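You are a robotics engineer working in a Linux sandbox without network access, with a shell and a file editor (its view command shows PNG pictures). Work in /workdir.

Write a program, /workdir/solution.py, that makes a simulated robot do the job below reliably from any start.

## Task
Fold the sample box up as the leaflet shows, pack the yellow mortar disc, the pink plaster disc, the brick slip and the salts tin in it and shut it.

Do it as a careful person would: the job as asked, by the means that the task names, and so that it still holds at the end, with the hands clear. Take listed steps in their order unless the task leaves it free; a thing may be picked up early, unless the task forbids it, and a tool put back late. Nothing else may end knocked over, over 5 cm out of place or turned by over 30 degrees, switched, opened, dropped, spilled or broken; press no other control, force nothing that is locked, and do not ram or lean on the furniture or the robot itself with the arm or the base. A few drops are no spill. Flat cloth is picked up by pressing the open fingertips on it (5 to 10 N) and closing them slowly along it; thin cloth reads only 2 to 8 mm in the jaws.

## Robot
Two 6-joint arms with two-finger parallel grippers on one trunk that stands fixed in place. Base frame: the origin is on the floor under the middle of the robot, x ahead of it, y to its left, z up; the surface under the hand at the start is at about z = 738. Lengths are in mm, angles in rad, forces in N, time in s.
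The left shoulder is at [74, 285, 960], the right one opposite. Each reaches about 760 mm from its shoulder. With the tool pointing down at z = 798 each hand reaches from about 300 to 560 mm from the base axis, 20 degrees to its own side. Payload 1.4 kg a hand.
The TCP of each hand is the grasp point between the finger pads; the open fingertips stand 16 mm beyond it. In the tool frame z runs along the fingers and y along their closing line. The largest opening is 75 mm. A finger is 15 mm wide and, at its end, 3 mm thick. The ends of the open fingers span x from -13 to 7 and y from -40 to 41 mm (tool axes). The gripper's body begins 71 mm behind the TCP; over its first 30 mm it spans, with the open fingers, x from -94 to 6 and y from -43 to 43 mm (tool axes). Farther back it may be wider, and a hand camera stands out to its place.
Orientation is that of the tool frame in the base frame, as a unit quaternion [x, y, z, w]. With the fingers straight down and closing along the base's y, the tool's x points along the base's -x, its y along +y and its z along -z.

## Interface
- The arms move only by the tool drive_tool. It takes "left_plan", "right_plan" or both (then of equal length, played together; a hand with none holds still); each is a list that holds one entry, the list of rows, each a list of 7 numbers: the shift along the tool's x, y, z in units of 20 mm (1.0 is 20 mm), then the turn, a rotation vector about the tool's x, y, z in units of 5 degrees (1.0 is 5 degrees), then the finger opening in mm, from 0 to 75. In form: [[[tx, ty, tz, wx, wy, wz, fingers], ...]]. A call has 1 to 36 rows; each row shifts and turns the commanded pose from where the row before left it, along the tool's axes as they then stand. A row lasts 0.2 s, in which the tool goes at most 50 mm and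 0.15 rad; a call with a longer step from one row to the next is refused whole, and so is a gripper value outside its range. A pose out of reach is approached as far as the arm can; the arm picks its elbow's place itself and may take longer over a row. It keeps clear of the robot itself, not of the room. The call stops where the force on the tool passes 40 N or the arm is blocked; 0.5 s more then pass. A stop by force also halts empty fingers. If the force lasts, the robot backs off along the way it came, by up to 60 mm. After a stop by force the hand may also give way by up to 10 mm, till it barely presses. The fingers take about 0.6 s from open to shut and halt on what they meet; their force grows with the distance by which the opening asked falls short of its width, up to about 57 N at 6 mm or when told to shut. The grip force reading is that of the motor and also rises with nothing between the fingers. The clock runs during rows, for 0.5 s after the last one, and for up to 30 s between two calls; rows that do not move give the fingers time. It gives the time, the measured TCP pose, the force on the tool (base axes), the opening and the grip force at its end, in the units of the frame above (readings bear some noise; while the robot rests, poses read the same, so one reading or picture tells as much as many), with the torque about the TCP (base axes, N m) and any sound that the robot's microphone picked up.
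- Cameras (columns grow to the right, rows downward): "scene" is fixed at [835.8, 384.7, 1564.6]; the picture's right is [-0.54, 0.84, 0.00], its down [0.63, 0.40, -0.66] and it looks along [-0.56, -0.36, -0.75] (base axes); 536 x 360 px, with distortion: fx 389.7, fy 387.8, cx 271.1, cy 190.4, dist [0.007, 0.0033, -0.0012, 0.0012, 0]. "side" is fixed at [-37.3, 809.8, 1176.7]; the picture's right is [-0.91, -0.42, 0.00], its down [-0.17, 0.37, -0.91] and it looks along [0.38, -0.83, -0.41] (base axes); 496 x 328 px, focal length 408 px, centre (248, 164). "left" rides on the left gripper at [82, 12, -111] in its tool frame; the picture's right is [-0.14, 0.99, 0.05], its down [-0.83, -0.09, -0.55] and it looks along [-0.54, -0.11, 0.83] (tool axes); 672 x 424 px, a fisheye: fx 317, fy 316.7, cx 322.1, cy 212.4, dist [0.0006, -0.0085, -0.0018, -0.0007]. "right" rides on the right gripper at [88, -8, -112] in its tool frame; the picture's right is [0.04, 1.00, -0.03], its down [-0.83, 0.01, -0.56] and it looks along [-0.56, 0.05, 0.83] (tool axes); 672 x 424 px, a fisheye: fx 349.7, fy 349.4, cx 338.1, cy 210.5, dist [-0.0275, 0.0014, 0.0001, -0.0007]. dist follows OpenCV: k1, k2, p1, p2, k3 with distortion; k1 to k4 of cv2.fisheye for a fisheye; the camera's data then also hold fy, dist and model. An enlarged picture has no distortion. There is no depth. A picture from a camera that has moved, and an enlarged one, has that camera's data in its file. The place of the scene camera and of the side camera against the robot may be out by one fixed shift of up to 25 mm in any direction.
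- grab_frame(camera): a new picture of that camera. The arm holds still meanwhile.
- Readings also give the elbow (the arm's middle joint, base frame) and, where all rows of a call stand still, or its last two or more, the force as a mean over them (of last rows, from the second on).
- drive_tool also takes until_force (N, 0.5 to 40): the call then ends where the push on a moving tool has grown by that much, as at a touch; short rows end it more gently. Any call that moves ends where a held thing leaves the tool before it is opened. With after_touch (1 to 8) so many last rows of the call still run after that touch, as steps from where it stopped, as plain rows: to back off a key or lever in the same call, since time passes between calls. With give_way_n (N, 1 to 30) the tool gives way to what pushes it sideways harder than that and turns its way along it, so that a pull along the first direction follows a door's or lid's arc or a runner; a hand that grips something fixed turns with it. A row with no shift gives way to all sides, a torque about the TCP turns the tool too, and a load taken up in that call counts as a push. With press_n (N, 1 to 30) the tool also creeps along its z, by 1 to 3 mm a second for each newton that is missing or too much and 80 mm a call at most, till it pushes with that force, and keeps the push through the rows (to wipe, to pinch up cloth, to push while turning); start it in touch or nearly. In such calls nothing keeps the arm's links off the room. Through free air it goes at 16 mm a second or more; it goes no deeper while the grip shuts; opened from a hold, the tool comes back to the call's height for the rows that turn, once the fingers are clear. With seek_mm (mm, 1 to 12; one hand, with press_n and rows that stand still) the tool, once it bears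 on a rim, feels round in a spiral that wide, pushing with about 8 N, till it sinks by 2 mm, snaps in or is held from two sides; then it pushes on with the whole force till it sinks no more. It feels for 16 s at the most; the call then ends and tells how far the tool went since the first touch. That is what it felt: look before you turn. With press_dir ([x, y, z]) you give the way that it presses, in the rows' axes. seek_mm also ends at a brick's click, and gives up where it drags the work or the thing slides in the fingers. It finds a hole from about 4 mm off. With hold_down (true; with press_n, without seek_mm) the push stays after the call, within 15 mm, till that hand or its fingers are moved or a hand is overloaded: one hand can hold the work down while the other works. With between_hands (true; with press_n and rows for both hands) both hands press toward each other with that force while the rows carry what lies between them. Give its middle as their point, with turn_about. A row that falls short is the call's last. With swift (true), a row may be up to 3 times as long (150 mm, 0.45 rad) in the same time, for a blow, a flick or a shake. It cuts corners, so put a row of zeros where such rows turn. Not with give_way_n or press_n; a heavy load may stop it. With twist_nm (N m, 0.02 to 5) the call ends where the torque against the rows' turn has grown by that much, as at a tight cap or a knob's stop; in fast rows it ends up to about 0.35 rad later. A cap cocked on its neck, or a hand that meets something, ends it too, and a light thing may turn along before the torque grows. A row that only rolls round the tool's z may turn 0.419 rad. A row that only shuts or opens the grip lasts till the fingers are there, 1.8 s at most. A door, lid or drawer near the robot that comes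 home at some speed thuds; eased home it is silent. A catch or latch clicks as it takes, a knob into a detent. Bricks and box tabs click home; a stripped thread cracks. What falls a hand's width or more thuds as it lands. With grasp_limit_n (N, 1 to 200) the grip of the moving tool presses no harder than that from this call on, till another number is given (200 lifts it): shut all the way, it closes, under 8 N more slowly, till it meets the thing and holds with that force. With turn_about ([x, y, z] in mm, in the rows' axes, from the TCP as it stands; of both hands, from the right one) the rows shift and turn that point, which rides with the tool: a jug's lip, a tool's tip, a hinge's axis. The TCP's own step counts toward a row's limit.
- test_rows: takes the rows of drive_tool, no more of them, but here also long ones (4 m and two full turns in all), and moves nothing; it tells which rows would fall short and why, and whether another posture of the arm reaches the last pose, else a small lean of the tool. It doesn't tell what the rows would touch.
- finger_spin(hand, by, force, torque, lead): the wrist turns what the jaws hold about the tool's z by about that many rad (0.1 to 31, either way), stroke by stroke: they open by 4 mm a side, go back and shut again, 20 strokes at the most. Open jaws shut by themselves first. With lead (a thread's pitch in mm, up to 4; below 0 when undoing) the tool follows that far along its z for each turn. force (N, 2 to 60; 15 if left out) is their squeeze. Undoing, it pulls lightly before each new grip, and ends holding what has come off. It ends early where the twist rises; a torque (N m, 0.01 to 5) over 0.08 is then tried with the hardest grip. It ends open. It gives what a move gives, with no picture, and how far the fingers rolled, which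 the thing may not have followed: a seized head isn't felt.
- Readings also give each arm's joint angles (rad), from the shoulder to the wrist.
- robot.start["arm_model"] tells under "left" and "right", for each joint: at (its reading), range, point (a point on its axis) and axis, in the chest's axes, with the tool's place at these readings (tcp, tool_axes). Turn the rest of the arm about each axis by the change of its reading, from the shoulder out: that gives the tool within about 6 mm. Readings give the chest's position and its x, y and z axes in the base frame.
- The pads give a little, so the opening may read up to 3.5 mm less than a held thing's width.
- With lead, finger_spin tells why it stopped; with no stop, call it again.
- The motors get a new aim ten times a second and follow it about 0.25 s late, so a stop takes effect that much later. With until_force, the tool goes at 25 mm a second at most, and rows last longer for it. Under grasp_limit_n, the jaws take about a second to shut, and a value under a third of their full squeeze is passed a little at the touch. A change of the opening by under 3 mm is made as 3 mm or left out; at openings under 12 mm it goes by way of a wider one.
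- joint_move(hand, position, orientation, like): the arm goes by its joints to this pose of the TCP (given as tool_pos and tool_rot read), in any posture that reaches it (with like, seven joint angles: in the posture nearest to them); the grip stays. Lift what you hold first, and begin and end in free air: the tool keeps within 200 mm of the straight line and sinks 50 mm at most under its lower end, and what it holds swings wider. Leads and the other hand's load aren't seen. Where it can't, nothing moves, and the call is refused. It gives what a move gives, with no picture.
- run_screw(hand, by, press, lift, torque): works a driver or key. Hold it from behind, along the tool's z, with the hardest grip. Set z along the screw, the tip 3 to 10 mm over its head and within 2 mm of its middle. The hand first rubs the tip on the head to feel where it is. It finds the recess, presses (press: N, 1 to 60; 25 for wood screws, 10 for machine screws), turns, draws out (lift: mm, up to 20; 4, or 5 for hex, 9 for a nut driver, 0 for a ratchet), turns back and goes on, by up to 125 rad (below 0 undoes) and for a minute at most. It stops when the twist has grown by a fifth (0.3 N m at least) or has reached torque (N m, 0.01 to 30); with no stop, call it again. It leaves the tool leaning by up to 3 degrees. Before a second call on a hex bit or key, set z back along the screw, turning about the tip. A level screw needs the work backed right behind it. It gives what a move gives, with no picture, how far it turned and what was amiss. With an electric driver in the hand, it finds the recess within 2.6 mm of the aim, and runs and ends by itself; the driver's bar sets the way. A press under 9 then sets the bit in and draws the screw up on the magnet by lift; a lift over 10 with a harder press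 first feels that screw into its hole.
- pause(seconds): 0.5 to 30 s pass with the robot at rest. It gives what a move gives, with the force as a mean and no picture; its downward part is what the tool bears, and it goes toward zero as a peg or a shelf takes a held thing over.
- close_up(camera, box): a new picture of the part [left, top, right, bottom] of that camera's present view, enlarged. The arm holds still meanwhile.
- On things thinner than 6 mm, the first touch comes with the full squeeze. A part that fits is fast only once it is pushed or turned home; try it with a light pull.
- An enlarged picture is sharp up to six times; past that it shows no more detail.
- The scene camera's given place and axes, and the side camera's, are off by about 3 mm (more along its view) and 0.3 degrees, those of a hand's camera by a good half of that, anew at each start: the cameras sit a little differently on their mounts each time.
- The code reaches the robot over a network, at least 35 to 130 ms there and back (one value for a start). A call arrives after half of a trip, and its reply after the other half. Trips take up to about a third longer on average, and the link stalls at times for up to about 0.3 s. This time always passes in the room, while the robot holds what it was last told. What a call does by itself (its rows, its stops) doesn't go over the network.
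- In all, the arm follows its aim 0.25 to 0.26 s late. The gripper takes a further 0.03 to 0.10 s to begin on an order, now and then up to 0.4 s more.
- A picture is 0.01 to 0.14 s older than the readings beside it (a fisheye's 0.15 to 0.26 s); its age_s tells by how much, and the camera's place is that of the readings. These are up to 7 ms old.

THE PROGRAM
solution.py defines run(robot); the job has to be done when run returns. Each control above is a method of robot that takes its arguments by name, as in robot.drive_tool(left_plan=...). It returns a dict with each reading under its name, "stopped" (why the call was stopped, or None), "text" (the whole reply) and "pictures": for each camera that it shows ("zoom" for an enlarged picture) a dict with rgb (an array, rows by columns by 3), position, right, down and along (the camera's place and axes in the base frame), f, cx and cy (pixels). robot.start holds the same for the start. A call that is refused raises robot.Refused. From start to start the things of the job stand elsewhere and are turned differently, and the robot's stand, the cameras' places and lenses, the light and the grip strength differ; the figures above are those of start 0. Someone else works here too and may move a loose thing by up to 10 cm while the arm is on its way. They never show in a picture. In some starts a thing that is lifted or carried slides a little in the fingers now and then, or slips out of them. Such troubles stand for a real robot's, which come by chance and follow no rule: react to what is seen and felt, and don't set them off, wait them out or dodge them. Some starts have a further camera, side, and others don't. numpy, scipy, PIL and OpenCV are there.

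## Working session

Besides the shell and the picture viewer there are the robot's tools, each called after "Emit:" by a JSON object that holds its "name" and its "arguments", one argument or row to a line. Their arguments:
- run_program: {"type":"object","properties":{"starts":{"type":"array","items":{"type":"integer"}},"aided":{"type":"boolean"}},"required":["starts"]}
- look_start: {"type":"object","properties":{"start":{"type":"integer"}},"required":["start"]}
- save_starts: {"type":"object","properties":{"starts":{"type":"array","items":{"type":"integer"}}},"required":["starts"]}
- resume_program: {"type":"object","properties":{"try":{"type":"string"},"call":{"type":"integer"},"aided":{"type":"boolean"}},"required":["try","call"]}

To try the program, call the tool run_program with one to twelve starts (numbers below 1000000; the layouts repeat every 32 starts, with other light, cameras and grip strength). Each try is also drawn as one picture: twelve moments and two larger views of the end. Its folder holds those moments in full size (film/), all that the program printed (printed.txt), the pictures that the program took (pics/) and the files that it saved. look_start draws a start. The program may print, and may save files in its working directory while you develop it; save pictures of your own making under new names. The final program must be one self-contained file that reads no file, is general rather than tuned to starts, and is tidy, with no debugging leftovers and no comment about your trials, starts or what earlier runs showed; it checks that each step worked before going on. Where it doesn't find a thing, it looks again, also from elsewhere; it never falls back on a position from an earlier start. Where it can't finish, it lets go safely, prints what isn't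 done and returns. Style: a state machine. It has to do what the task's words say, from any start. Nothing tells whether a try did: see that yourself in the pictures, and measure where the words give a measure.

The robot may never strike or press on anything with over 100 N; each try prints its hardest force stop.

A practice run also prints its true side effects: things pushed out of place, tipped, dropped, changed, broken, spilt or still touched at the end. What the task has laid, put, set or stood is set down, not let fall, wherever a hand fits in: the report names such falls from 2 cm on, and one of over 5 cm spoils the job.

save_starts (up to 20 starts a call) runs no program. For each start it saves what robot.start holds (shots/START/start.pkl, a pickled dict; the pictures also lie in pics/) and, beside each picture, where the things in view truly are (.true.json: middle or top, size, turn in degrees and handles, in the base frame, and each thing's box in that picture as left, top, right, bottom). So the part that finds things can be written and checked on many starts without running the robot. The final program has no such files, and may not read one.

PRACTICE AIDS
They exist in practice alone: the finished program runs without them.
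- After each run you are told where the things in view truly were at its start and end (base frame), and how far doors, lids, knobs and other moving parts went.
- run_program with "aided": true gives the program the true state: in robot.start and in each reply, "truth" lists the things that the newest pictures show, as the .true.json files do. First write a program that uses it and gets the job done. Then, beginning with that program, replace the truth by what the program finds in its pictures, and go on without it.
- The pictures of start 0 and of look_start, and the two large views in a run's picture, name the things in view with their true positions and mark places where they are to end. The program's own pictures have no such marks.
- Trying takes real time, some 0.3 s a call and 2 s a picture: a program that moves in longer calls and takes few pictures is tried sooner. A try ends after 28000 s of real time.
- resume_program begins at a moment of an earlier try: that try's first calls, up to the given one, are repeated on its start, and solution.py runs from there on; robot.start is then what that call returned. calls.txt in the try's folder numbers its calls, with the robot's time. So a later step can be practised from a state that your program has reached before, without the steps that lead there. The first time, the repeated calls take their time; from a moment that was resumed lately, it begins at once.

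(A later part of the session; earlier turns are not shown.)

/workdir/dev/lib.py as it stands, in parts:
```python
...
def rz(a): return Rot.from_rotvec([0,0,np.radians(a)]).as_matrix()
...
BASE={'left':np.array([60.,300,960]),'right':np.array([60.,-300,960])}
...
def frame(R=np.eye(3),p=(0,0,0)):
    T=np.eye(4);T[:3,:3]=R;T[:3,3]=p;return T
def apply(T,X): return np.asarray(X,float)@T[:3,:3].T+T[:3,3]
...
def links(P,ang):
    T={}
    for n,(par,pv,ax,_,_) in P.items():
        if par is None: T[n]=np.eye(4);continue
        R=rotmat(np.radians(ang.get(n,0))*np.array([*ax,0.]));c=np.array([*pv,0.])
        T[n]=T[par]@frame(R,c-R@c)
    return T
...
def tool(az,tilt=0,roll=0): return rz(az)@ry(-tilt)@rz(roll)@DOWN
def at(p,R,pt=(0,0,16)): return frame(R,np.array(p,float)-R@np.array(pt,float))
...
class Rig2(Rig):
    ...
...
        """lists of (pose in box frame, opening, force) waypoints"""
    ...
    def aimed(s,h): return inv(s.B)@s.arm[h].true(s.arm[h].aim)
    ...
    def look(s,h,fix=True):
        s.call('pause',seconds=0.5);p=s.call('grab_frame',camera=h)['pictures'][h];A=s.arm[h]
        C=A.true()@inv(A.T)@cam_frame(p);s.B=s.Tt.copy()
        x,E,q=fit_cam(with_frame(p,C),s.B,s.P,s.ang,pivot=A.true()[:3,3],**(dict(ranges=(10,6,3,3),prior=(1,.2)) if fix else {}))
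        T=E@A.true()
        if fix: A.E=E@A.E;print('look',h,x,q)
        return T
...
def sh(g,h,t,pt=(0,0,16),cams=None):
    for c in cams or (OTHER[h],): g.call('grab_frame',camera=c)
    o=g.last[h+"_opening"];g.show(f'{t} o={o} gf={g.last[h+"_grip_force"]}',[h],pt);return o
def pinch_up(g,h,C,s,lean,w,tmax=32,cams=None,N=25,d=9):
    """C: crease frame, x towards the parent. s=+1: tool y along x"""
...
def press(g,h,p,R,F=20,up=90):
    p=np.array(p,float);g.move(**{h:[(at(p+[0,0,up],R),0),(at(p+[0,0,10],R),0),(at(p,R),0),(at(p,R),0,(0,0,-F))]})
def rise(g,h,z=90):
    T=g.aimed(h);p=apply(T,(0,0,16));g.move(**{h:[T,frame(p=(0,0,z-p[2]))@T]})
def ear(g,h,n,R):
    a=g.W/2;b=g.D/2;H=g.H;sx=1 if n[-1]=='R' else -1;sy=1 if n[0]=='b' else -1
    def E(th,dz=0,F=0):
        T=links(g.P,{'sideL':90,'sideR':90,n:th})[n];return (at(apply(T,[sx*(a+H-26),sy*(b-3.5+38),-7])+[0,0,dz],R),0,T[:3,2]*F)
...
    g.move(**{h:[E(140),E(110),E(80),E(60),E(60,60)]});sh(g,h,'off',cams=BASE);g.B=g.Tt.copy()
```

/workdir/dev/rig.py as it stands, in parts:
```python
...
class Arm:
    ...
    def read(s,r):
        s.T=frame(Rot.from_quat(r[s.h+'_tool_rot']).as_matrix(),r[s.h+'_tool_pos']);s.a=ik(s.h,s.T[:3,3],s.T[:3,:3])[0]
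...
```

```bash
cd /workdir && cat dev/rig.py && cat dev/ops.py && cat dev/e.py && cat dev/b.sh
```

```text
np.set_printoptions(precision=1,suppress=True,linewidth=200)
SLACK=np.radians([0.24,0.66,0.48,0.5,0.5,0.42])
def tool(az,tilt=0,roll=0): return rz(az)@ry(-tilt)@rz(roll)@DOWN
def at(p,R,pt=(0,0,16)): return frame(R,np.array(p,float)-R@np.array(pt,float))
def lerp(A,B,t,pt=(0,0,16)):
    R=A[:3,:3]@rotmat(rotvec(A[:3,:3].T@B[:3,:3])*t);return at(apply(A,pt)*(1-t)+apply(B,pt)*t,R,pt)
KP=np.array([80,80,80,10,10,10.])
def jac(h,a,pt):
    p,R=fk(h,a);J=np.zeros((6,6))
    for j in range(6):
        b=a.copy();b[j]+=1e-4;q,S=fk(h,b);J[:3,j]=(q+S@pt-p-R@pt)/1e-4/1000;J[3:,j]=rotvec(S@R.T)/1e-4
    return J
LOG=[];SNAP={}
def ckload(k):
    if ':' in k:
        import glob;r,n=k.split(':');d=pickle.loads(pickle.load(open(glob.glob(f'/workdir/runs/{r}*/snap.pkl')[0],'rb'))[int(n)]);d['cams']={};return d
    return pickle.load(open('/workdir/dev/ck_'+k+'.pkl','rb'))
class Arm:
    def __init__(s,h,r):
        s.h=h;s.x=np.zeros(12);s.E=np.eye(4);s.read(r);s.sync();s.g=float(np.clip(r[h+'_opening'],0,75))
    def read(s,r):
        s.T=frame(Rot.from_quat(r[s.h+'_tool_rot']).as_matrix(),r[s.h+'_tool_pos']);s.a=ik(s.h,s.T[:3,3],s.T[:3,:3])[0]
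    def sync(s): s.cmd=s.T.copy();s.aim=s.a.copy();s.dir=np.zeros(6);s.F=np.zeros(3);s.bias=np.zeros(6)
    def model(s,a,x=None):
        x=s.x if x is None else x
        p,R=fk(s.h,a+np.radians(x[:6]));return frame(R,p+R@x[6:9]+x[9:12])
    def true(s,a=None): return s.E@s.model(s.a if a is None else a)
    def joints(s,T):
        T=inv(s.E)@T;R=T[:3,:3];a,m=ik(s.h,T[:3,3]-R@s.x[6:9]-s.x[9:12],R);a=a-np.radians(s.x[:6])
        return a,min(m+.1 if m>0 else m,(a-LO).min(),(HI-a).min())
class Rig2(Rig):
    def __init__(s,robot,load=None):
        s.r=robot;s.last=robot.start;s.cams=dict(robot.start['pictures']);s.n=0;s.ang={}
        if load: s.__dict__.update(ckload(load))
        else: s.arm={h:Arm(h,s.last) for h in BASE}
        if load:
            A={}
            for h,d in s.arm.items(): A[h]=Arm(h,s.last);A[h].__dict__.update(d)
            s.arm=A
        s.truth()
    def snap(s):
        d={k:v for k,v in s.__dict__.items() if k not in ('r','cams')};d['arm']={h:a.__dict__ for h,a in s.arm.items()};d['last']={k:v for k,v in s.last.items() if k!='pictures'};SNAP[s.n]=pickle.dumps(d);SNAP['g']=s
    def save(s,name):
        s.call('pause',seconds=0.5)
        d={k:v for k,v in s.__dict__.items() if k!='r'};d['arm']={h:a.__dict__ for h,a in s.arm.items()}
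        pickle.dump(d,open('/workdir/dev/ck_'+name+'.pkl','wb'));print('saved',name,'call',s.n)
    def call(s,name,**kw):
        s.snap();r=getattr(s.r,name)(**kw);s.n+=1
        if 'clock' in r and 'left_tool_pos' in r:
            s.last=r
            for a in s.arm.values(): a.read(r)
        s.truth(r);return r
    def truth(s,r=None):
        tr=(r or s.last).get('truth',[]);s.ang.update(true_angles(tr));s.seen=true_angles(tr)
        s.things={**getattr(s,'things',{}),**{t['name']:t for t in tr}}
        for t in tr:
            if t['name']=='sample box':
                s.Tt=frame(rz(t['yaw']),t['centre']);s.tilt=t['tilt']
                if not hasattr(s,'P'):
                    s.W,s.D=t['size'][:2];u=s.things['sample box front wall'];s.H=2*np.linalg.norm(np.subtract(u['centre'],u['pivot']));s.P=panels(s.W,s.D,s.H);s.B=s.Tt.copy()
    def zoom(s,cam,X,size):
        X=apply(s.B,X)
        if cam in BASE or cam not in s.cams: s.cams[cam]=s.call('grab_frame',camera=cam)['pictures'][cam]
        p=s.cams[cam];u,v=project(p,X);d=np.linalg.norm(np.array(X)-p['position']);h=max(25,size/2*p['f']/d)
        H,W=p['rgb'].shape[:2]
        try: return s.call('close_up',camera=cam,box=[int(max(0,u-1.5*h)),int(max(0,v-h)),int(min(W,u+1.5*h)),int(min(H,v+h))])
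        except s.r.Refused as e: print(e)
    def move(s,left=None,right=None,v=25,w=6,hold=0,tag=None,pt=(0,0,16),F=None,n0=1,**kw):
        """lists of (pose in box frame, opening, force) waypoints"""
        W={h:[(x+(None,))[:3] if isinstance(x,tuple) else (x,None,None) for x in (p if isinstance(p,list) else [p])] for h,p in (('left',left),('right',right)) if p is not None}
        cur={h:s.arm[h].true(s.arm[h].aim) for h in W};path={h:[] for h in W};G={h:s.arm[h].g for h in W};Fc={h:getattr(s.arm[h],'F',np.zeros(3)) for h in W}
        for k in range(max(len(x) for x in W.values())):
            wp={h:W[h][min(k,len(W[h])-1)] for h in W}
            goal={h:s.B@wp[h][0] for h in W}
            Fg={h:s.B[:3,:3]@np.array(wp[h][2] if wp[h][2] is not None else (0,0,0) if F is None else F.get(h,(0,0,0)) if isinstance(F,dict) else F,float) for h in W}
            n=int(max(max(1,n0,np.ceil(np.linalg.norm(goal[h][:3,3]-cur[h][:3,3])/v-.05),np.ceil(np.linalg.norm(goal[h][:3,3]-cur[h][:3,3])/38+np.linalg.norm(Fg[h]-Fc[h])/4),np.ceil(np.degrees(np.linalg.norm(rotvec(cur[h][:3,:3].T@goal[h][:3,:3])))/w+np.linalg.norm(Fg[h]-Fc[h])/4-.05)) for h in W))
            for h in W:
                G[h]=G[h] if wp[h][1] is None else wp[h][1]
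                path[h]+=[(lerp(cur[h],goal[h],(i+1)/n,pt),G[h],Fc[h]+(Fg[h]-Fc[h])*(i+1)/n) for i in range(n)]
            cur=goal;Fc=Fg
        rows={h:[] for h in W};st={h:[] for h in W};S={h:(s.arm[h].cmd,s.arm[h].aim,s.arm[h].dir) for h in W}
        m0=len(path[h])
        for i in range(m0+hold):
            Q={};sub=1
            for h in W:
                A=s.arm[h];cmd,aim,d=S[h];T,g,F1=path[h][min(i,m0-1)];a,m=A.joints(T)
                d=np.clip(d+(a-aim)/np.radians(.12),-1,1)
                c=a+d*SLACK+A.bias+(jac(h,a,np.array(pt,float))[:3].T@F1/KP if F1.any() else 0)
                if min(m,(c-LO).min(),(HI-c).min())<0.005: raise RuntimeError(f'unreachable {h} {apply(inv(s.B)@T,(0,0,16))} {np.degrees(c)} {m}')
                p,R=fk(h,c);N=frame(R,p);M=inv(cmd)@N;Q[h]=(N,a,d,g,F1)
                sub=max(sub,int(np.ceil(np.linalg.norm(M[:3,3])/46)),int(np.ceil(np.linalg.norm(rotvec(M[:3,:3]))/.145)))
            for h in W:
                c0=cmd=S[h][0]
                for j in range(sub):
                    N=lerp(c0,Q[h][0],(j+1)/sub,(0,0,0));M=inv(cmd)@N;cmd=N
                    rows[h].append([float(x) for x in (*M[:3,3]/20,*np.degrees(rotvec(M[:3,:3]))/5,Q[h][3])]);st[h].append((N,)+Q[h][1:])
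                S[h]=Q[h][:3]
        n=len(rows[h])
        for i in range(0,n,36):
            r=s.call('drive_tool',**{h+'_plan':[rows[h][i:i+36]] for h in W},**kw)
            for h in W: A=s.arm[h];A.cmd,A.aim,A.dir,A.g,A.F=st[h][min(n,i+36)-1]
            for h in W: LOG.append((h,ik(h,s.arm[h].cmd[:3,3],s.arm[h].cmd[:3,:3])[0],s.arm[h].a,r[h+'_wrist_force'],r[h+'_torque'],s.arm[h].dir,s.n))
            extra=[k for k in r if k not in s.r.start and 'mean' not in k and 'allow' not in k]
            if extra: print({k:r[k] for k in extra})
            if any('reach' in k for k in extra): raise RuntimeError('reach')
            if r['stopped']:
                print('STOPPED',r['stopped'])
                for h in W: s.arm[h].sync()
                break
        if tag is not None: s.show(tag,W,pt)
    def pos(s,h,pt=(0,0,16)): return apply(inv(s.B)@s.arm[h].true(),pt)
    def force(s,h,pt=(0,0,16)):
        A=s.arm[h];c=ik(h,A.cmd[:3,3],A.cmd[:3,:3])[0];J=jac(h,A.a,np.array(pt,float))[:3]
        return s.B[:3,:3].T@np.linalg.lstsq(J.T/(KP*SLACK)[:,None],(c-A.a)/SLACK,rcond=None)[0]
    def aimed(s,h): return inv(s.B)@s.arm[h].true(s.arm[h].aim)
    def show(s,tag,hands=(),pt=(0,0,16)):
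        o=f'{s.n} {tag}:'
        for h in hands:
            p=s.pos(h,pt);o+=f" {h[0]}{p} e{p-apply(s.aimed(h),pt)} F{s.force(h,pt)}"
        M=inv(s.B)@s.Tt
        if np.abs(M[:3,3]).max()>1 or abs(M[1,0])>.01 or s.tilt: o+=f' box{M[:3,3].round().astype(int)} {np.degrees(np.arctan2(M[1,0],M[0,0])):.0f}/{s.tilt}'
        prev=getattr(s,'shown',{});o+=' '+' '.join(f'{k}={v:.0f}' for k,v in s.ang.items() if abs(v-prev.get(k,0))>=1);s.shown=dict(s.ang)
        import re;print(re.sub(r'\[ +','[',re.sub(' +',' ',o)))
    def look(s,h,fix=True):
        s.call('pause',seconds=0.5);p=s.call('grab_frame',camera=h)['pictures'][h];A=s.arm[h]
        C=A.true()@inv(A.T)@cam_frame(p);s.B=s.Tt.copy()
        x,E,q=fit_cam(with_frame(p,C),s.B,s.P,s.ang,pivot=A.true()[:3,3],**(dict(ranges=(10,6,3,3),prior=(1,.2)) if fix else {}))
        T=E@A.true()
        if fix: A.E=E@A.E;print('look',h,x,q)
        return T
    def calibrate(s):
        D={h:[] for h in BASE}
        V={'left':[([0,120,130],tool(-40,15)),([0,100,100],tool(-60,45,-80)),([0,100,100],tool(-60,45,80)),([-20,100,100],tool(-90,40,0)),([20,100,100],tool(-20,40,0))],
           'right':[([-10,-140,130],tool(30,15)),([0,-140,100],tool(40,45,70)),([0,-140,100],tool(60,45,-90)),([-20,-140,100],tool(80,40,0)),([20,-140,100],tool(10,40,0))]}
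        for l,r in zip(V['left'],V['right']):
            s.move(at(*l),at(*r),v=35)
            for h in BASE: T=s.look(h,False);D[h].append((s.arm[h].a,T))
        for h,A in s.arm.items():
            def f(x):
                o=[]
                for a,T in D[h]: M=A.model(a,x);o+=[M[:3,3]-T[:3,3],3*np.degrees(rotvec(M[:3,:3]@T[:3,:3].T))]
                return np.r_[np.concatenate(o),x/[1,1,1,3,3,3,2,2,2,4,4,4]]
            r=least_squares(f,np.zeros(12));A.x=r.x;print(h,r.x,np.sqrt((r.fun[:-12].reshape(-1,6)**2).mean(0)))

def run(robot):
    try: main(robot)
    except RuntimeError as e: print('ERR',e)
    finally:
        if 'g' in SNAP: SNAP['g'].snap();SNAP.pop('g')
        pickle.dump(SNAP,open('snap.pkl','wb'))
OTHER={'left':'right','right':'left'}
def sh(g,h,t,pt=(0,0,16),cams=None):
    for c in cams or (OTHER[h],): g.call('grab_frame',camera=c)
    o=g.last[h+"_opening"];g.show(f'{t} o={o} gf={g.last[h+"_grip_force"]}',[h],pt);return o
def pinch_up(g,h,C,s,lean,w,tmax=32,cams=None,N=25,d=9):
    """C: crease frame, x towards the parent. s=+1: tool y along x"""
    R=rx(lean)@tool(-90*s,0);o0=min(75,w+d+14);o=w+d
    def T(o,t,d,z=1.5): return C@at([d,0,z],ry(t)@R,(0,s*o/2,16))
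    p=lambda o:(0,s*o/2,16)
    d0=o0-w-4
    g.move(**{h:[(T(o0,-2.5,d0,80),o0),(T(o0,-2.5,d0,35),o0)]},grasp_limit_n=200);g.look(h)
    g.move(**{h:[T(o0,-2.5,d0,8),T(o0,-2.5,d0),(T(o0,-2.5,d0),o0,(0,0,-5))]},pt=p(30))
    g.move(**{h:[(T(o,-2.8,d+1),o,(0,0,-5))]},pt=p(30),n0=2);sh(g,h,'touch',p(o),cams)
    g.move(**{h:[(T(o,-2,d),o,(0,0,-N))]},pt=p(o));sh(g,h,'press',p(o),cams)
    g.move(**{h:[(T(o,t,d),0) for t in (-2,-1.5,-1,0,3,10,20,tmax)]},F=(0,0,-N),pt=p(o-15),w=4,grasp_limit_n=12);o=sh(g,h,'lift',p(52),cams)
    g.move(**{h:[(T(o,tmax,d),0,(0,0,-14)),(T(75,tmax,d),75,(0,0,-3)),(T(75,20,d,6),75)]},pt=p(60),grasp_limit_n=12)
    g.move(**{h:(T(75,0,d,8),75)},grasp_limit_n=200);sh(g,h,'open',p(75),cams);g.B=g.Tt.copy()
def press(g,h,p,R,F=20,up=90):
    p=np.array(p,float);g.move(**{h:[(at(p+[0,0,up],R),0),(at(p+[0,0,10],R),0),(at(p,R),0),(at(p,R),0,(0,0,-F))]})
def rise(g,h,z=90):
    T=g.aimed(h);p=apply(T,(0,0,16));g.move(**{h:[T,frame(p=(0,0,z-p[2]))@T]})
def ear(g,h,n,R):
    a=g.W/2;b=g.D/2;H=g.H;sx=1 if n[-1]=='R' else -1;sy=1 if n[0]=='b' else -1
    def E(th,dz=0,F=0):
        T=links(g.P,{'sideL':90,'sideR':90,n:th})[n];return (at(apply(T,[sx*(a+H-26),sy*(b-3.5+38),-7])+[0,0,dz],R),0,T[:3,2]*F)
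    g.move(**{h:[E(-40,60)]});g.look(h);g.move(**{h:E(-40)})
    g.move(**{h:[E(t,0,1) for t in range(-10,130,15)]+[E(140,0,2.5)]},v=12,hold=5);sh(g,h,n,cams=BASE)
    g.move(**{h:[E(140),E(110),E(80),E(60),E(60,60)]});sh(g,h,'off',cams=BASE);g.B=g.Tt.copy()
def main(robot):
    g=Rig2(robot,'026:178')
    a=g.W/2;b=g.D/2;H=g.H
    g.move((g.aimed('left'),50),hold=2);rise(g,'left')
    g.move(at([0,170,90],tool(-30,25)))
    for n,sx in (('bearL',-1),('bearR',1)):
        R=tool(90,33+5*sx);y=-28
        g.move(right=(at([sx*a,y,80],R),50));g.look('right')
        g.move(right=[(at([sx*a,y,3],R),40),(at([sx*a,y,1],R),0),(at([sx*a,y,1],R),0,(0,0,-2)),(at([sx*a,y,1],R),0,(0,0,-18))])
        ear(g,'left',n,tool(-55,22+6*sx,20))
        g.move(right=(g.aimed('right'),30),hold=2);rise(g,'right')
    press(g,'left',[0,45,1],tool(-70,30,30))
    pinch_up(g,'right',frame(rz(90),(0,-b-H-7,0)),1,-10,H-2.4,cams=BASE,d=12,tmax=30)
    R=tool(0,10);f=(0,-37.5,16)
    def W(ph,ro,s=6,F=(0,2,1)):
        T=links(g.P,{'front':ph,'top':ro/2,'inner':ro/2})['inner'];return (at(apply(T,[0,-b-2*H-4.6,-1.5])-[0,0,s],R,f),75,F)
    g.move(right=[at([0,-b-2*H-10,0],R,f),at([0,-b-2*H,-2],R,f),(at([0,-b-2*H-4,-2],R,f),75,(0,4,0))],v=4,pt=f)
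    for w in ((5,20,6,(0,4,1)),(15,35,6,(0,4,1)),(30,40),(50,45),(75,45),(92,45)):
        g.move(right=W(*w),pt=f,v=6);sh(g,'right',w[:2],f,cams=['right'])
cd /workdir; cat dev/base.py dev/vis.py dev/rig.py dev/ops.py > dev/lib.py; cat dev/lib.py $1 > solution.py
```

```bash
cd /workdir && cat dev/vis.py && cat dev/dry.py
```

```text
from scipy.ndimage import map_coordinates
from scipy.optimize import least_squares
def frame(R=np.eye(3),p=(0,0,0)):
    T=np.eye(4);T[:3,:3]=R;T[:3,3]=p;return T
def apply(T,X): return np.asarray(X,float)@T[:3,:3].T+T[:3,3]
inv=np.linalg.inv
def panels(W,D,H):
    a,b=W/2,D/2;P={}
    def sym(pts): return pts+[(-x,y) for x,y in pts[::-1]]
    P['floor']=(None,None,None,sym([(a,-b),(a,b)]),[])
    f=b+H;i=f+7;e=i+H-2.4;t=0.6*(a-8);tw=0.09*W;L=f+D-11;w=H-7.3
    P['front']=('floor',(0,-b),(-1,0),sym([(a,-b),(a+1,-f)]),[0,2])
    P['top']=('front',(0,-f),(-1,0),sym([(a-3,-f),(a-3.5,-i)]),[0,2])
    P['inner']=('top',(0,-i),(-1,0),sym([(a-3.5,-i),(a-6.5,-e),(t+tw+1,-e),(t+tw-1,-e-3),(t-tw+1,-e-3),(t-tw-1,-e)]),range(11))
    P['back']=('floor',(0,b),(1,0),sym([(a,b),(a,f)]),[0,2])
    P['lid']=('back',(0,f),(1,0),sym([(a-4,f),(a-4,L)]),[])
    P['flap']=('lid',(0,L),(1,0),sym([(a-9,L),(a-21,L+w+1)]),[0,1,2])
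    fe=b-3.5+0.27*W+8;be=b+H+2.5 if H<52 else b+54.5
    for n,s in (('L',-1),('R',1)):
        m=lambda pts:[(s*x,y) for x,y in pts]
        P['side'+n]=('floor',(s*a,0),(0,-s),m([(a,3.5-b),(a+H,3.5-b),(a+H,b-3.5),(a,b-3.5)]),[1])
        for k,d,l in (('fear',-1,fe),('bear',1,be)):
            P[k+n]=('side'+n,(0,d*(b-3.5)),(d,0),m([(a+3,d*(b-3.5)),(a+3,d*l),(a+H-11.5,d*l),(a+H-1.5,d*(l-20)),(a+H-1.5,d*(b-3.5))]),[0,1,2,3])
        P['wing'+n]=('lid',(s*(a-5),0),(0,-s),m([(a-5,f+5),(a-5+.2*w,f+6.5),(a-5+.43*w,f+13),(a-5+.6*w,f+23),(a-5+.8*w,f+37),(a-5+w,f+54),(a-5+w,L-23),(a-5,L-5.5)]),range(7))
    return P
def links(P,ang):
    T={}
    for n,(par,pv,ax,_,_) in P.items():
        if par is None: T[n]=np.eye(4);continue
        R=rotmat(np.radians(ang.get(n,0))*np.array([*ax,0.]));c=np.array([*pv,0.])
        T[n]=T[par]@frame(R,c-R@c)
    return T
def cam_frame(p): return frame(np.array([p['right'],p['down'],p['along']]).T,p['position'])
def with_frame(p,T):
    q=dict(p);q['right'],q['down'],q['along']=T[:3,:3].T;q['position']=T[:3,3];return q
def edge_points(P,T,eye,names=None,step=6):
    X=[];O=[];N=[]
    for n,(par,pv,ax,poly,free) in P.items():
        if names is not None and n not in names: continue
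        poly=np.array(poly);e=apply(inv(T[n]),eye);z=1.5*np.sign(e[2])
        area=np.sum(poly[:,0]*np.roll(poly[:,1],-1)-poly[:,1]*np.roll(poly[:,0],-1))
        for k in free:
            A,B=poly[k],poly[(k+1)%len(poly)];l=np.linalg.norm(B-A);m=int(l/step)
            o=np.array([(B-A)[1],-(B-A)[0]])/l*np.sign(area)
            for j in range(m):
                q=A+(B-A)*(j+.5)/m;X.append(apply(T[n],[*q,z]));O.append(np.stack([T[n][:3,:3]@[*o,0],T[n][:3,:3]@[*(B-A)/l,0]]));N.append(n)
    X=np.array(X);O=np.array(O);N=np.array(N);vis=np.ones(len(X),bool)
    for n,(par,pv,ax,poly,free) in P.items():
        Ti=inv(T[n]);e=apply(Ti,eye);Y=apply(Ti,X)
        cr=(Y[:,2]*e[2]<0)&(np.abs(Y[:,2])>1.6)
        for k in np.nonzero(cr&vis)[0]:
            q=Y[k]+(e-Y[k])*Y[k,2]/(Y[k,2]-e[2])
            if cv2.pointPolygonTest(np.array(poly,np.float32),(float(q[0]),float(q[1])),True)>-3: vis[k]=False
    return X[vis],O[vis],N[vis]
def match_edges(p,X,O,rng):
    if 'lb' not in p: p['lb']=cv2.GaussianBlur(p['rgb'][...,2].astype(np.float32),(0,0),0.7)
    B=p['lb'];h,w=B.shape
    u=project(p,X);t=project(p,X+O[:,1]*.5)-u;t/=np.linalg.norm(t,axis=1,keepdims=True)+1e-9
    n=np.stack([t[:,1],-t[:,0]],1);n*=np.sign(np.sum(n*(project(p,X+O[:,0]*.5)-u),1))[:,None]
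    s=np.arange(-rng-2,rng+2.01,.5);Q=u[:,None]+s[None,:,None]*n[:,None]
    I=map_coordinates(B,[Q[...,1],Q[...,0]],order=1,mode='nearest')
    white=np.percentile(B,90)
    G=(I[:,2:-6]-I[:,6:-2]);G=G*(I[:,:-8]>.5*white);ss=s[4:-4]
    k=np.argmax(G*np.exp(-.5*(ss/rng)**2),1);r=np.arange(len(u));k=np.clip(k,1,len(ss)-2)
    g0,g1,g2=G[r,k-1],G[r,k],G[r,k+1];d=ss[k]+.5*np.clip(.5*(g0-g2)/np.minimum(g0-2*g1+g2,-1e-6),-1,1)
    m=u+d[:,None]*n
    c=(X-p['position']);cs=c@p['along']/np.linalg.norm(c,axis=1)
    inside=(u[:,0]>4)&(u[:,0]<w-5)&(u[:,1]>4)&(u[:,1]<h-5)&(cs>.52)
    if 'dark' not in p:
        p['dark']=cv2.dilate(cv2.morphologyEx((p['rgb'].max(2)<.36*white).astype(np.uint8),cv2.MORPH_OPEN,np.ones((7,7))),np.ones((9,9)))
    mi=np.clip(m,0,[w-1,h-1]).astype(int);inside&=p['dark'][mi[:,1],mi[:,0]]==0
    return m,n,inside&(g1>.1*white),inside
def fit_cam(p,Tb,P,ang={},names=None,pivot=None,ranges=(30,20,12,8,5,3,3),prior=(8,4)):
    """true camera frame given the box frame"""
    T={n:Tb@t for n,t in links(P,ang).items()};C0=cam_frame(p);x=np.zeros(6)
    pv=C0[:3,3] if pivot is None else np.array(pivot)
    def corr(x): R=rotmat(np.radians(x[3:]));return frame(R,pv-R@pv+x[:3])
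    match_edges(p,np.zeros((1,3)),np.ones((1,2,3)),3)
    for rng in ranges:
        q=with_frame(p,corr(x)@C0);X,O,N=edge_points(P,T,q['position'],names)
        m,n,ok,ins=match_edges(q,X,O,rng)
        f=lambda x:np.r_[np.sum((project(with_frame(p,corr(x)@C0),X[ok])-m[ok])*n[ok],1),x[:3]/prior[0],x[3:]/prior[1]]
        x=least_squares(f,x,loss='cauchy',f_scale=max(.7,rng/5)).x
    r=f(x)[:-6]
    return x,corr(x),(int((abs(r)<1).sum()),int(ins.sum()),round(float(np.median(abs(r))),2) if len(r) else 9)
def draw(p,Tb,P,ang={},col=(0,255,0),im=None):
    im=p['rgb'].copy() if im is None else im
    for n,t in links(P,ang).items():
        poly=np.array(P[n][3]);poly=np.vstack([poly,poly[:1]]);pts=np.vstack([np.linspace(A,B,8) for A,B in zip(poly[:-1],poly[1:])])
        X=apply(Tb@t,np.c_[pts,np.full(len(pts),1.5)])
        cv2.polylines(im,[np.clip(project(p,X)*16,-1e6,1e6).astype(np.int32)],False,col,1,cv2.LINE_AA,4)
    return im
NAMES={'left side':'sideL','right side':'sideR','left front ear':'fearL','right front ear':'fearR','left back ear':'bearL','right back ear':'bearR','front wall':'front','wall top':'top','inner wall':'inner','back wall':'back','lid':'lid','lid flap':'flap','left lid wing':'wingL','right lid wing':'wingR'}
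def true_angles(tr): return {NAMES[t['name'][11:]]:t['now'] for t in tr if t['name'][11:] in NAMES}
import sys,pickle,runpy,numpy as np,io,contextlib
M=runpy.run_path('/workdir/solution.py');globals().update({k:M[k] for k in ('frame','Rot','rotmat')})
class Fake:
    class Refused(Exception): pass
    def __init__(s,ck):
        d=M['ckload'](ck);s.start=dict(d['last']);s.start['pictures']=d['cams'];s.cmd={h:a['cmd'] for h,a in d['arm'].items()};s.st=dict(s.start);s.t=0
    def drive_tool(s,**kw):
        for h in s.cmd:
            for r in kw.get(h+'_plan',[[]])[0]:
                assert np.linalg.norm(r[:3])*20<=50 and np.linalg.norm(r[3:6])*5<=8.59 and 0<=r[6]<=75,r
                s.cmd[h]=s.cmd[h]@frame(rotmat(np.radians(r[3:6])*5),np.array(r[:3])*20);s.st[h+'_opening']=max(55,r[6])
            s.st[h+'_tool_pos']=list(s.cmd[h][:3,3]);s.st[h+'_tool_rot']=list(Rot.from_matrix(s.cmd[h][:3,:3]).as_quat())
        return dict(s.st)
    def pause(s,**kw): return dict(s.st)
    grab_frame=close_up=pause
G=M['main'].__globals__
G['Rig2'].look=lambda s,h,fix=True:s.arm[h].true()
G['Rig2'].save=lambda s,n:None
o=io.StringIO()
try:
    with contextlib.redirect_stdout(o): M['main'](Fake(sys.argv[1]))
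    print('dry ok', *[l for l in o.getvalue().split('\n') if 'WARN' in l],sep='\n')
except Exception:
    print(o.getvalue()[-150:]);import traceback;print(traceback.format_exc()[-500:])
```

```bash
cd /workdir && ls runs/027_start0 runs/027_start0/film runs/027_start0/pics | head -60; cat runs/027_start0/printed.txt | tail -20
```

```text
runs/027_start0:
calls.txt
film
film.png
pics
printed.txt
snap.pkl
solution.py

runs/027_start0/film:
00_260s.png
01_260s.png
02_277s.png
03_277s.png
04_292s.png
05_292s.png
06_310s.png
07_310s.png
08_327s.png
09_327s.png
10_328s.png
11_328s.png

runs/027_start0/pics:
215_right.json
215_right.png
222_right.json
222_right.png
226_left.json
226_left.png
229_left.json
229_left.png
230_right.json
230_right.png
232_left.json
232_left.png
233_right.json
233_right.png
look right [-2.5 -1.9  1.  -0.6 -0.5  0.2] (113, 207, 0.21)
look left [ 1.7 -0.3  0.4 -0.2 -0.1  0.4] (71, 108, 0.15)
192 bearL o=0.0 gf=40.6: l[-75.8 61.4 30.7] e[-8.6 0.5 1. ] F[-0.5 -1.5 -2.4] bearL=151
195 off o=0.0 gf=40.6: l[-67.8 112.6 89.3] e[-0.2 2. -0.5] F[-0.5 0.9 4.7] bearL=81
ERR unreachable right [ 97. -28.  80.] [ 29.   79.7 -77.1  79.8  40.4 -73.3] -0.0021899431380234093
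```

View /workdir/start0/pics/000_scene.png

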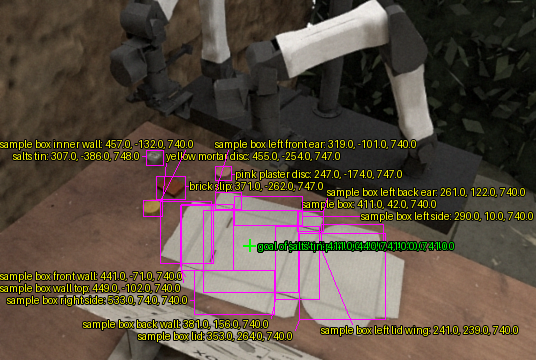

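```bash
cd /workdir && cat > dev/e.py <<'EOF'
def main(robot):
    g=Rig2(robot,'027:197')
    a=g.W/2;b=g.D/2;H=g.H
    for n,sx in (('bearR',1),):
        R=tool(90,42);y=-40
        g.move(right=[(at([0,y,80],R),50),(at([sx*a,y,68],R),50)]);g.look('right')
        g.move(right=[(at([sx*a,y,3],R),40),(at([sx*a,y,1],R),0),(at([sx*a,y,1],R),0,(0,0,-2)),(at([sx*a,y,1],R),0,(0,0,-18))])
        ear(g,'left',n,tool(-55,22+6*sx,20))
        g.move(right=(g.aimed('right'),30),hold=2);rise(g,'right',68)
        g.move(right=at([0,-150,90],tool(30,20)))
    press(g,'left',[0,45,1],tool(-70,30,30))
    pinch_up(g,'right',frame(rz(90),(0,-b-H-7,0)),1,-10,H-2.4,cams=BASE,d=12,tmax=30)
    R=tool(0,10);f=(0,-37.5,16)
    def W(ph,ro,s=6,F=(0,2,1)):
        T=links(g.P,{'front':ph,'top':ro/2,'inner':ro/2})['inner'];return (at(apply(T,[0,-b-2*H-4.6,-1.5])-[0,0,s],R,f),75,F)
    g.move(right=[at([0,-b-2*H-10,0],R,f),at([0,-b-2*H,-2],R,f),(at([0,-b-2*H-4,-2],R,f),75,(0,4,0))],v=4,pt=f)
    for w in ((5,20,6,(0,4,1)),(15,35,6,(0,4,1)),(30,40),(50,45),(75,45),(92,45)):
        g.move(right=W(*w),pt=f,v=6);sh(g,'right',w[:2],f,cams=['right'])
EOF
sh dev/b.sh dev/e.py; python3 dev/dry.py 027:197
```

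```text
dry ok
```

Emit:
{"name": "resume_program", "arguments": {
  "try": "027_start0",
  "call": 197,
  "aided": true
}}

```text
start 0: the program ran to its end; ended at 387 s after 48 calls; force stops 0; side effects: post box is still touched; picture: runs/028_start0/film.png
truly, at the start (base frame, mm): sample box middle [411.0, 42.0, 740.0], turned 15.0 degrees; yellow mortar disc middle [455.0, -254.0, 747.0], turned 60.0 degrees; sample box inside top [411.0, 44.0, 741.0], turned 15.0 degrees; pink plaster disc middle [247.0, -174.0, 747.0], turned -177.0 degrees; brick slip middle [371.0, -262.0, 747.0], turned 89.0 degrees; salts tin middle [307.0, -386.0, 748.0], turned 97.0 degrees; sample box left side middle [290.0, 10.0, 740.0], turned to 0.0 degrees (shut 90.0, open 0.0); sample box left back ear middle [261.0, 122.0, 740.0], turned to 0.0 degrees (shut 90.0, open 0.0); sample box left front ear middle [319.0, -101.0, 740.0], turned to -0.0 degrees (shut 90.0, open 0.0); sample box back wall middle [381.0, 156.0, 740.0], turned to -0.0 degrees (shut 90.0, open 0.0); sample box front wall middle [441.0, -71.0, 740.0], turned to -0.0 degrees (shut 90.0, open 0.0); sample box left lid wing middle [241.0, 239.0, 740.0], turned to 0.0 degrees (shut 90.0, open 0.0); sample box wall top middle [449.0, -102.0, 740.0], turned to -0.0 degrees (shut 90.0, open 0.0); sample box inner wall middle [457.0, -132.0, 740.0], turned to -0.0 degrees (shut 90.0, open 0.0); sample box lid middle [353.0, 264.0, 740.0], turned to 0.0 degrees (shut 90.0, open 0.0); sample box right side middle [533.0, 74.0, 740.0], turned to 0.0 degrees (shut 90.0, open 0.0)
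truly, at the end (base frame, mm): sample box middle [394.0, 40.0, 740.0], turned 15.0 degrees; yellow mortar disc middle [455.0, -254.0, 747.0], turned 60.0 degrees; sample box inside top [393.0, 41.0, 741.0], turned 15.0 degrees; pink plaster disc middle [247.0, -174.0, 747.0], turned -177.0 degrees; brick slip middle [371.0, -262.0, 747.0], turned 89.0 degrees; salts tin middle [307.0, -386.0, 748.0], turned 97.0 degrees; sample box back wall middle [363.0, 153.0, 740.0], turned to 0.0 degrees (shut 90.0, open 0.0); sample box left back ear middle [301.0, 108.0, 771.0], turned to 80.7 degrees (shut 90.0, open 0.0); sample box right back ear middle [442.0, 146.0, 773.0], turned to 81.8 degrees (shut 90.0, open 0.0); sample box left side middle [297.0, 13.0, 768.0], turned to 83.8 degrees (shut 90.0, open 0.0); sample box right side middle [493.0, 67.0, 767.0], turned to 78.8 degrees (shut 90.0, open 0.0); sample box left front ear middle [347.0, -61.0, 771.0], turned to 92.1 degrees (shut 90.0, open 0.0); sample box right front ear middle [491.0, -32.0, 773.0], turned to 71.6 degrees (shut 90.0, open 0.0); sample box front wall middle [424.0, -74.0, 740.0], turned to -0.0 degrees (shut 90.0, open 0.0); sample box lid middle [333.0, 261.0, 740.0], turned to -0.0 degrees (shut 90.0, open 0.0); sample box wall top middle [433.0, -104.0, 740.0], turned to 0.2 degrees (shut 90.0, open 0.0)
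truly, parts that move: sample box left side turns from 90 (shut) to 0 (open) degrees: 0 at the start, 0 to 90 on the way, 83.8 at the end; sample box left back ear turns from 90 (shut) to 0 (open) degrees: 0 at the start, -0.7 to 150.8 on the way, 80.7 at the end; sample box left front ear turns from 90 (shut) to 0 (open) degrees: -0 at the start, -0 to 92.4 on the way, 92.1 at the end; sample box back wall turns from 90 (shut) to 0 (open) degrees: -0 at the start, -0 to -0 on the way, 0 at the end; sample box front wall turns from 90 (shut) to 0 (open) degrees: -0 at the start, -0 to 0.2 on the way, -0 at the end; sample box left lid wing turns from 90 (shut) to 0 (open) degrees: 0 at the start, 0 to 0 on the way, 0 at the end; sample box wall top turns from 90 (shut) to 0 (open) degrees: -0 at the start, -0 to 0.3 on the way, 0.2 at the end; sample box inner wall turns from 90 (shut) to 0 (open) degrees: -0 at the start, -0.2 to -0 on the way, -0.2 at the end
look right [ 5.1 -0.1 -0.8  0.   0.4  1.7] (78, 154, 0.55)
look left [ 2.4 -0.1 -0.  -0.  -0.   2.1] (27, 86, 0.84)
208 bearR o=0.0 gf=40.6: l[78.1 58.8 35.1] e[10.9 -2.1 5.3] F[1. -2.1 -2.1] sideL=84 sideR=90 bearR=152 fearR=73
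211 off o=0.0 gf=41.0: l[66.5 112.5 88.1] e[-1.1 1.9 -1.6] F[-1.2 1.4 4.5] bearR=82
look right [ 0.   6.6 -8.4  0.4  0.  -0.4] (16, 64, 0.66)
222 touch o=65.7 gf=0.1: r[-3.1 -141.7 -1.1] e[-3.1 -2.9 -2.6] F[-0. 0.7 -3.6] sideR=79 fearR=72
225 press o=65.4 gf=0.1: r[-5. -144.3 -6.3] e[-5. -4.5 -7.8] F[-0.8 -0.5 -21. ] 
228 lift o=17.1 gf=0.0: r[-4.3 -128. -11.9] e[-4.3 17.6 -16.7] F[-0.3 -1.6 -20.7] 
232 open o=74.9 gf=0.0: r[-2.7 -140.7 5.9] e[-2.7 -1. -2.1] F[0.3 -0.2 2. ] 
235 (5, 20) o=74.9 gf=0.1: r[2.3 -179.2 22.1] e[2.3 21.1 0.2] F[-0.7 0.4 4.6] 
237 (15, 35) o=74.9 gf=0.0: r[1.6 -162.3 52.9] e[1.6 21.9 0.8] F[-0.5 0.3 4.2] 
239 (30, 40) o=74.9 gf=0.0: r[0.2 -149.3 75.7] e[0.2 12.2 -1.2] F[-0.3 -0. 4.8] 
241 (50, 45) o=74.9 gf=0.1: r[1.7 -110.8 101.2] e[1.7 13. 4.5] F[-0.1 -0.2 -0.3] 
243 (75, 45) o=74.9 gf=0.1: r[0.6 -62.9 106.3] e[0.6 14.2 4.5] F[-0.1 -0.3 -0. ] 
{'the left forearm leant on something, up to 7 N': ''}
245 (92, 45) o=74.5 gf=0.1: r[-0.6 -54.5 107.5] e[-0.6 -8.4 13.9] F[0.4 2.7 -1.8]
```

View /workdir/runs/028_start0/film.png

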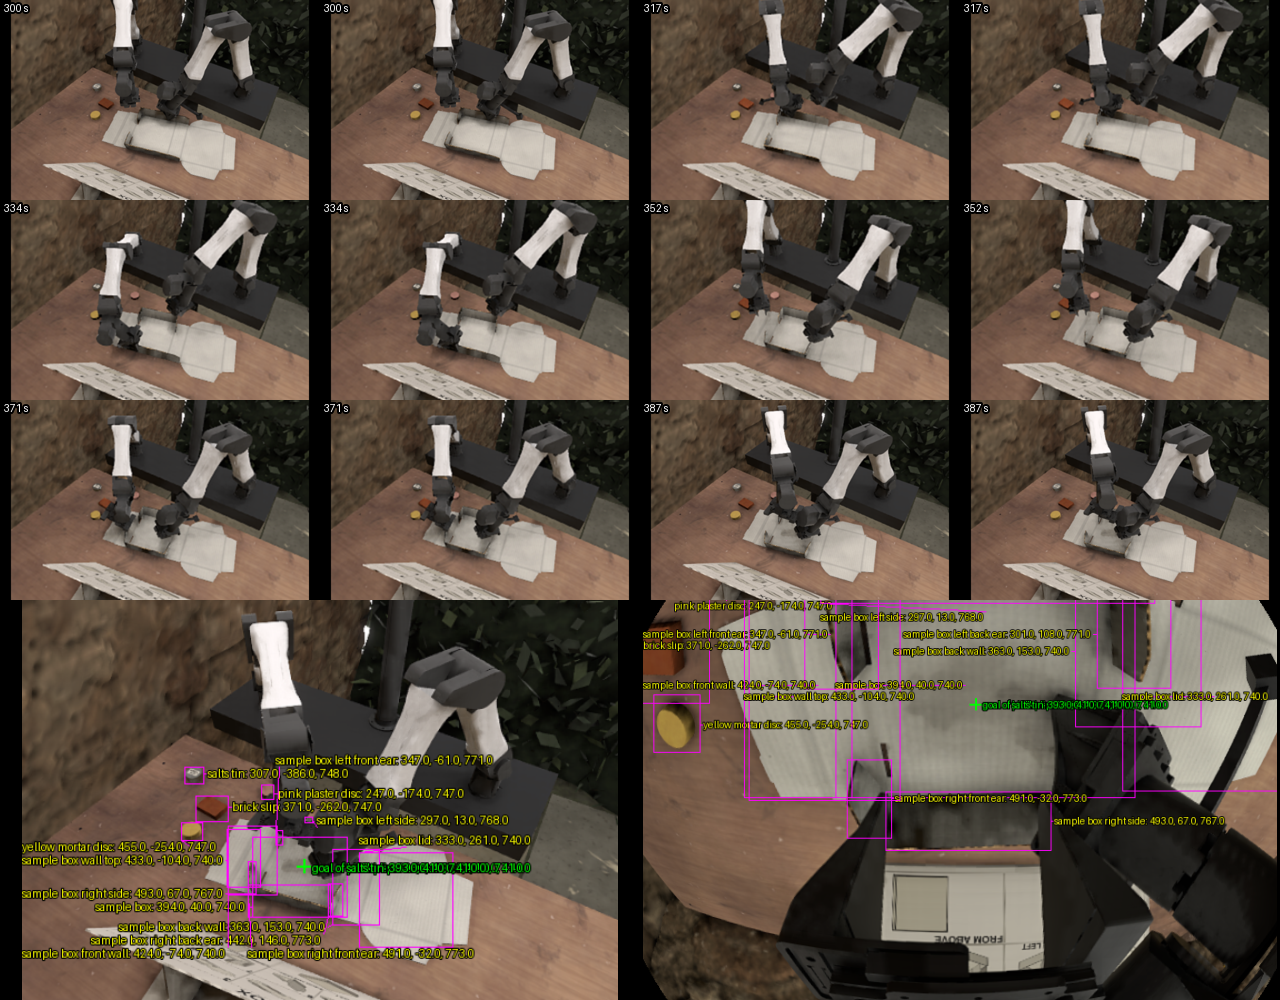

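```bash
cd /workdir && ls runs/028_start0/pics | head -40; cat runs/028_start0/calls.txt | tail -50 | cut -c1-100
```

```text
240_right.json
240_right.png
245_left.json
245_left.png
248_left.json
248_left.png
249_right.json
249_right.png
251_left.json
251_left.png
252_right.json
252_right.png
260_right.json
260_right.png
263_left.json
263_left.png
264_right.json
264_right.png
266_left.json
266_left.png
267_right.json
267_right.png
269_left.json
269_left.png
270_right.json
270_right.png
274_left.json
274_left.png
275_right.json
275_right.png
278_right.json
278_right.png
280_right.json
280_right.png
282_right.json
282_right.png
284_right.json
284_right.png
286_right.json
286_right.png
196 326.6 s drive_tool
197 328.2 s drive_tool
198 330.4 s drive_tool
199 331.6 s pause
200 331.7 s grab_frame
201 334.2 s drive_tool
202 336.5 s drive_tool
203 337.6 s pause
204 337.8 s grab_frame
205 339.1 s drive_tool
206 343.1 s drive_tool
207 343.2 s grab_frame
208 343.4 s grab_frame
209 345.4 s drive_tool
210 345.5 s grab_frame
211 345.6 s grab_frame
212 347.7 s drive_tool
213 349.1 s drive_tool
214 352.0 s drive_tool
215 355.6 s drive_tool
216 357.8 s drive_tool
217 358.9 s pause
218 359.1 s grab_frame
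219 360.6 s drive_tool
220 361.6 s drive_tool
221 361.8 s grab_frame
222 361.9 s grab_frame
223 363.7 s drive_tool
224 363.8 s grab_frame
225 364.0 s grab_frame
226 367.4 s drive_tool
227 367.6 s grab_frame
228 367.7 s grab_frame
229 370.5 s drive_tool
230 372.1 s drive_tool
231 372.2 s grab_frame
232 372.3 s grab_frame
233 374.5 s drive_tool
234 376.0 s drive_tool
235 376.1 s grab_frame
236 377.9 s drive_tool
237 378.1 s grab_frame
238 380.0 s drive_tool
239 380.1 s grab_frame
240 382.4 s drive_tool
241 382.5 s grab_frame
242 384.7 s drive_tool
243 384.8 s grab_frame
244 386.7 s drive_tool
245 386.8 s grab_frame
```

```bash
cd /workdir && python3 - <<'EOF'
import re
s=open('dev/rig.py').read()
s=s.replace("if fix: A.E=E@A.E;print('look',h,x,q)","if fix:\n            ok=q[0]>40 and q[0]>.4*q[1];print('look',h,x,q,'' if ok else 'REJ')\n            if ok: A.E=E@A.E")
open('dev/rig.py','w').write(s)
EOF
cat > dev/e.py <<'EOF'
def main(robot):
    g=Rig2(robot,'028:215')
    a=g.W/2;b=g.D/2;H=g.H
    g.arm['right'].E=np.eye(4)
    g.move(right=(at([-10,-b-H-20,120],tool(0,10)),75));g.look('right');g.look('right')
    pinch_up(g,'right',frame(rz(90),(0,-b-H-7,0)),1,-10,H-2.4,cams=['right'],d=12,tmax=30)
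    R=tool(0,10);f=(0,-37.5,16)
    def W(ph,ro,s=6,F=(0,2,1)):
        T=links(g.P,{'front':ph,'top':ro/2,'inner':ro/2})['inner'];return (at(apply(T,[0,-b-2*H-4.6,-1.5])-[0,0,s],R,f),75,F)
    g.move(right=[at([0,-b-2*H-10,0],R,f),at([0,-b-2*H,-2],R,f),(at([0,-b-2*H-4,-2],R,f),75,(0,4,0))],v=4,pt=f)
    for w in ((5,20,6,(0,4,1)),(15,35,6,(0,4,1)),(30,40),(50,45),(75,45)):
        g.move(right=W(*w),pt=f,v=6);sh(g,'right',w[:2],f,cams=['right'])
EOF
sh dev/b.sh dev/e.py; python3 dev/dry.py 028:215
```

```text
dry ok
```

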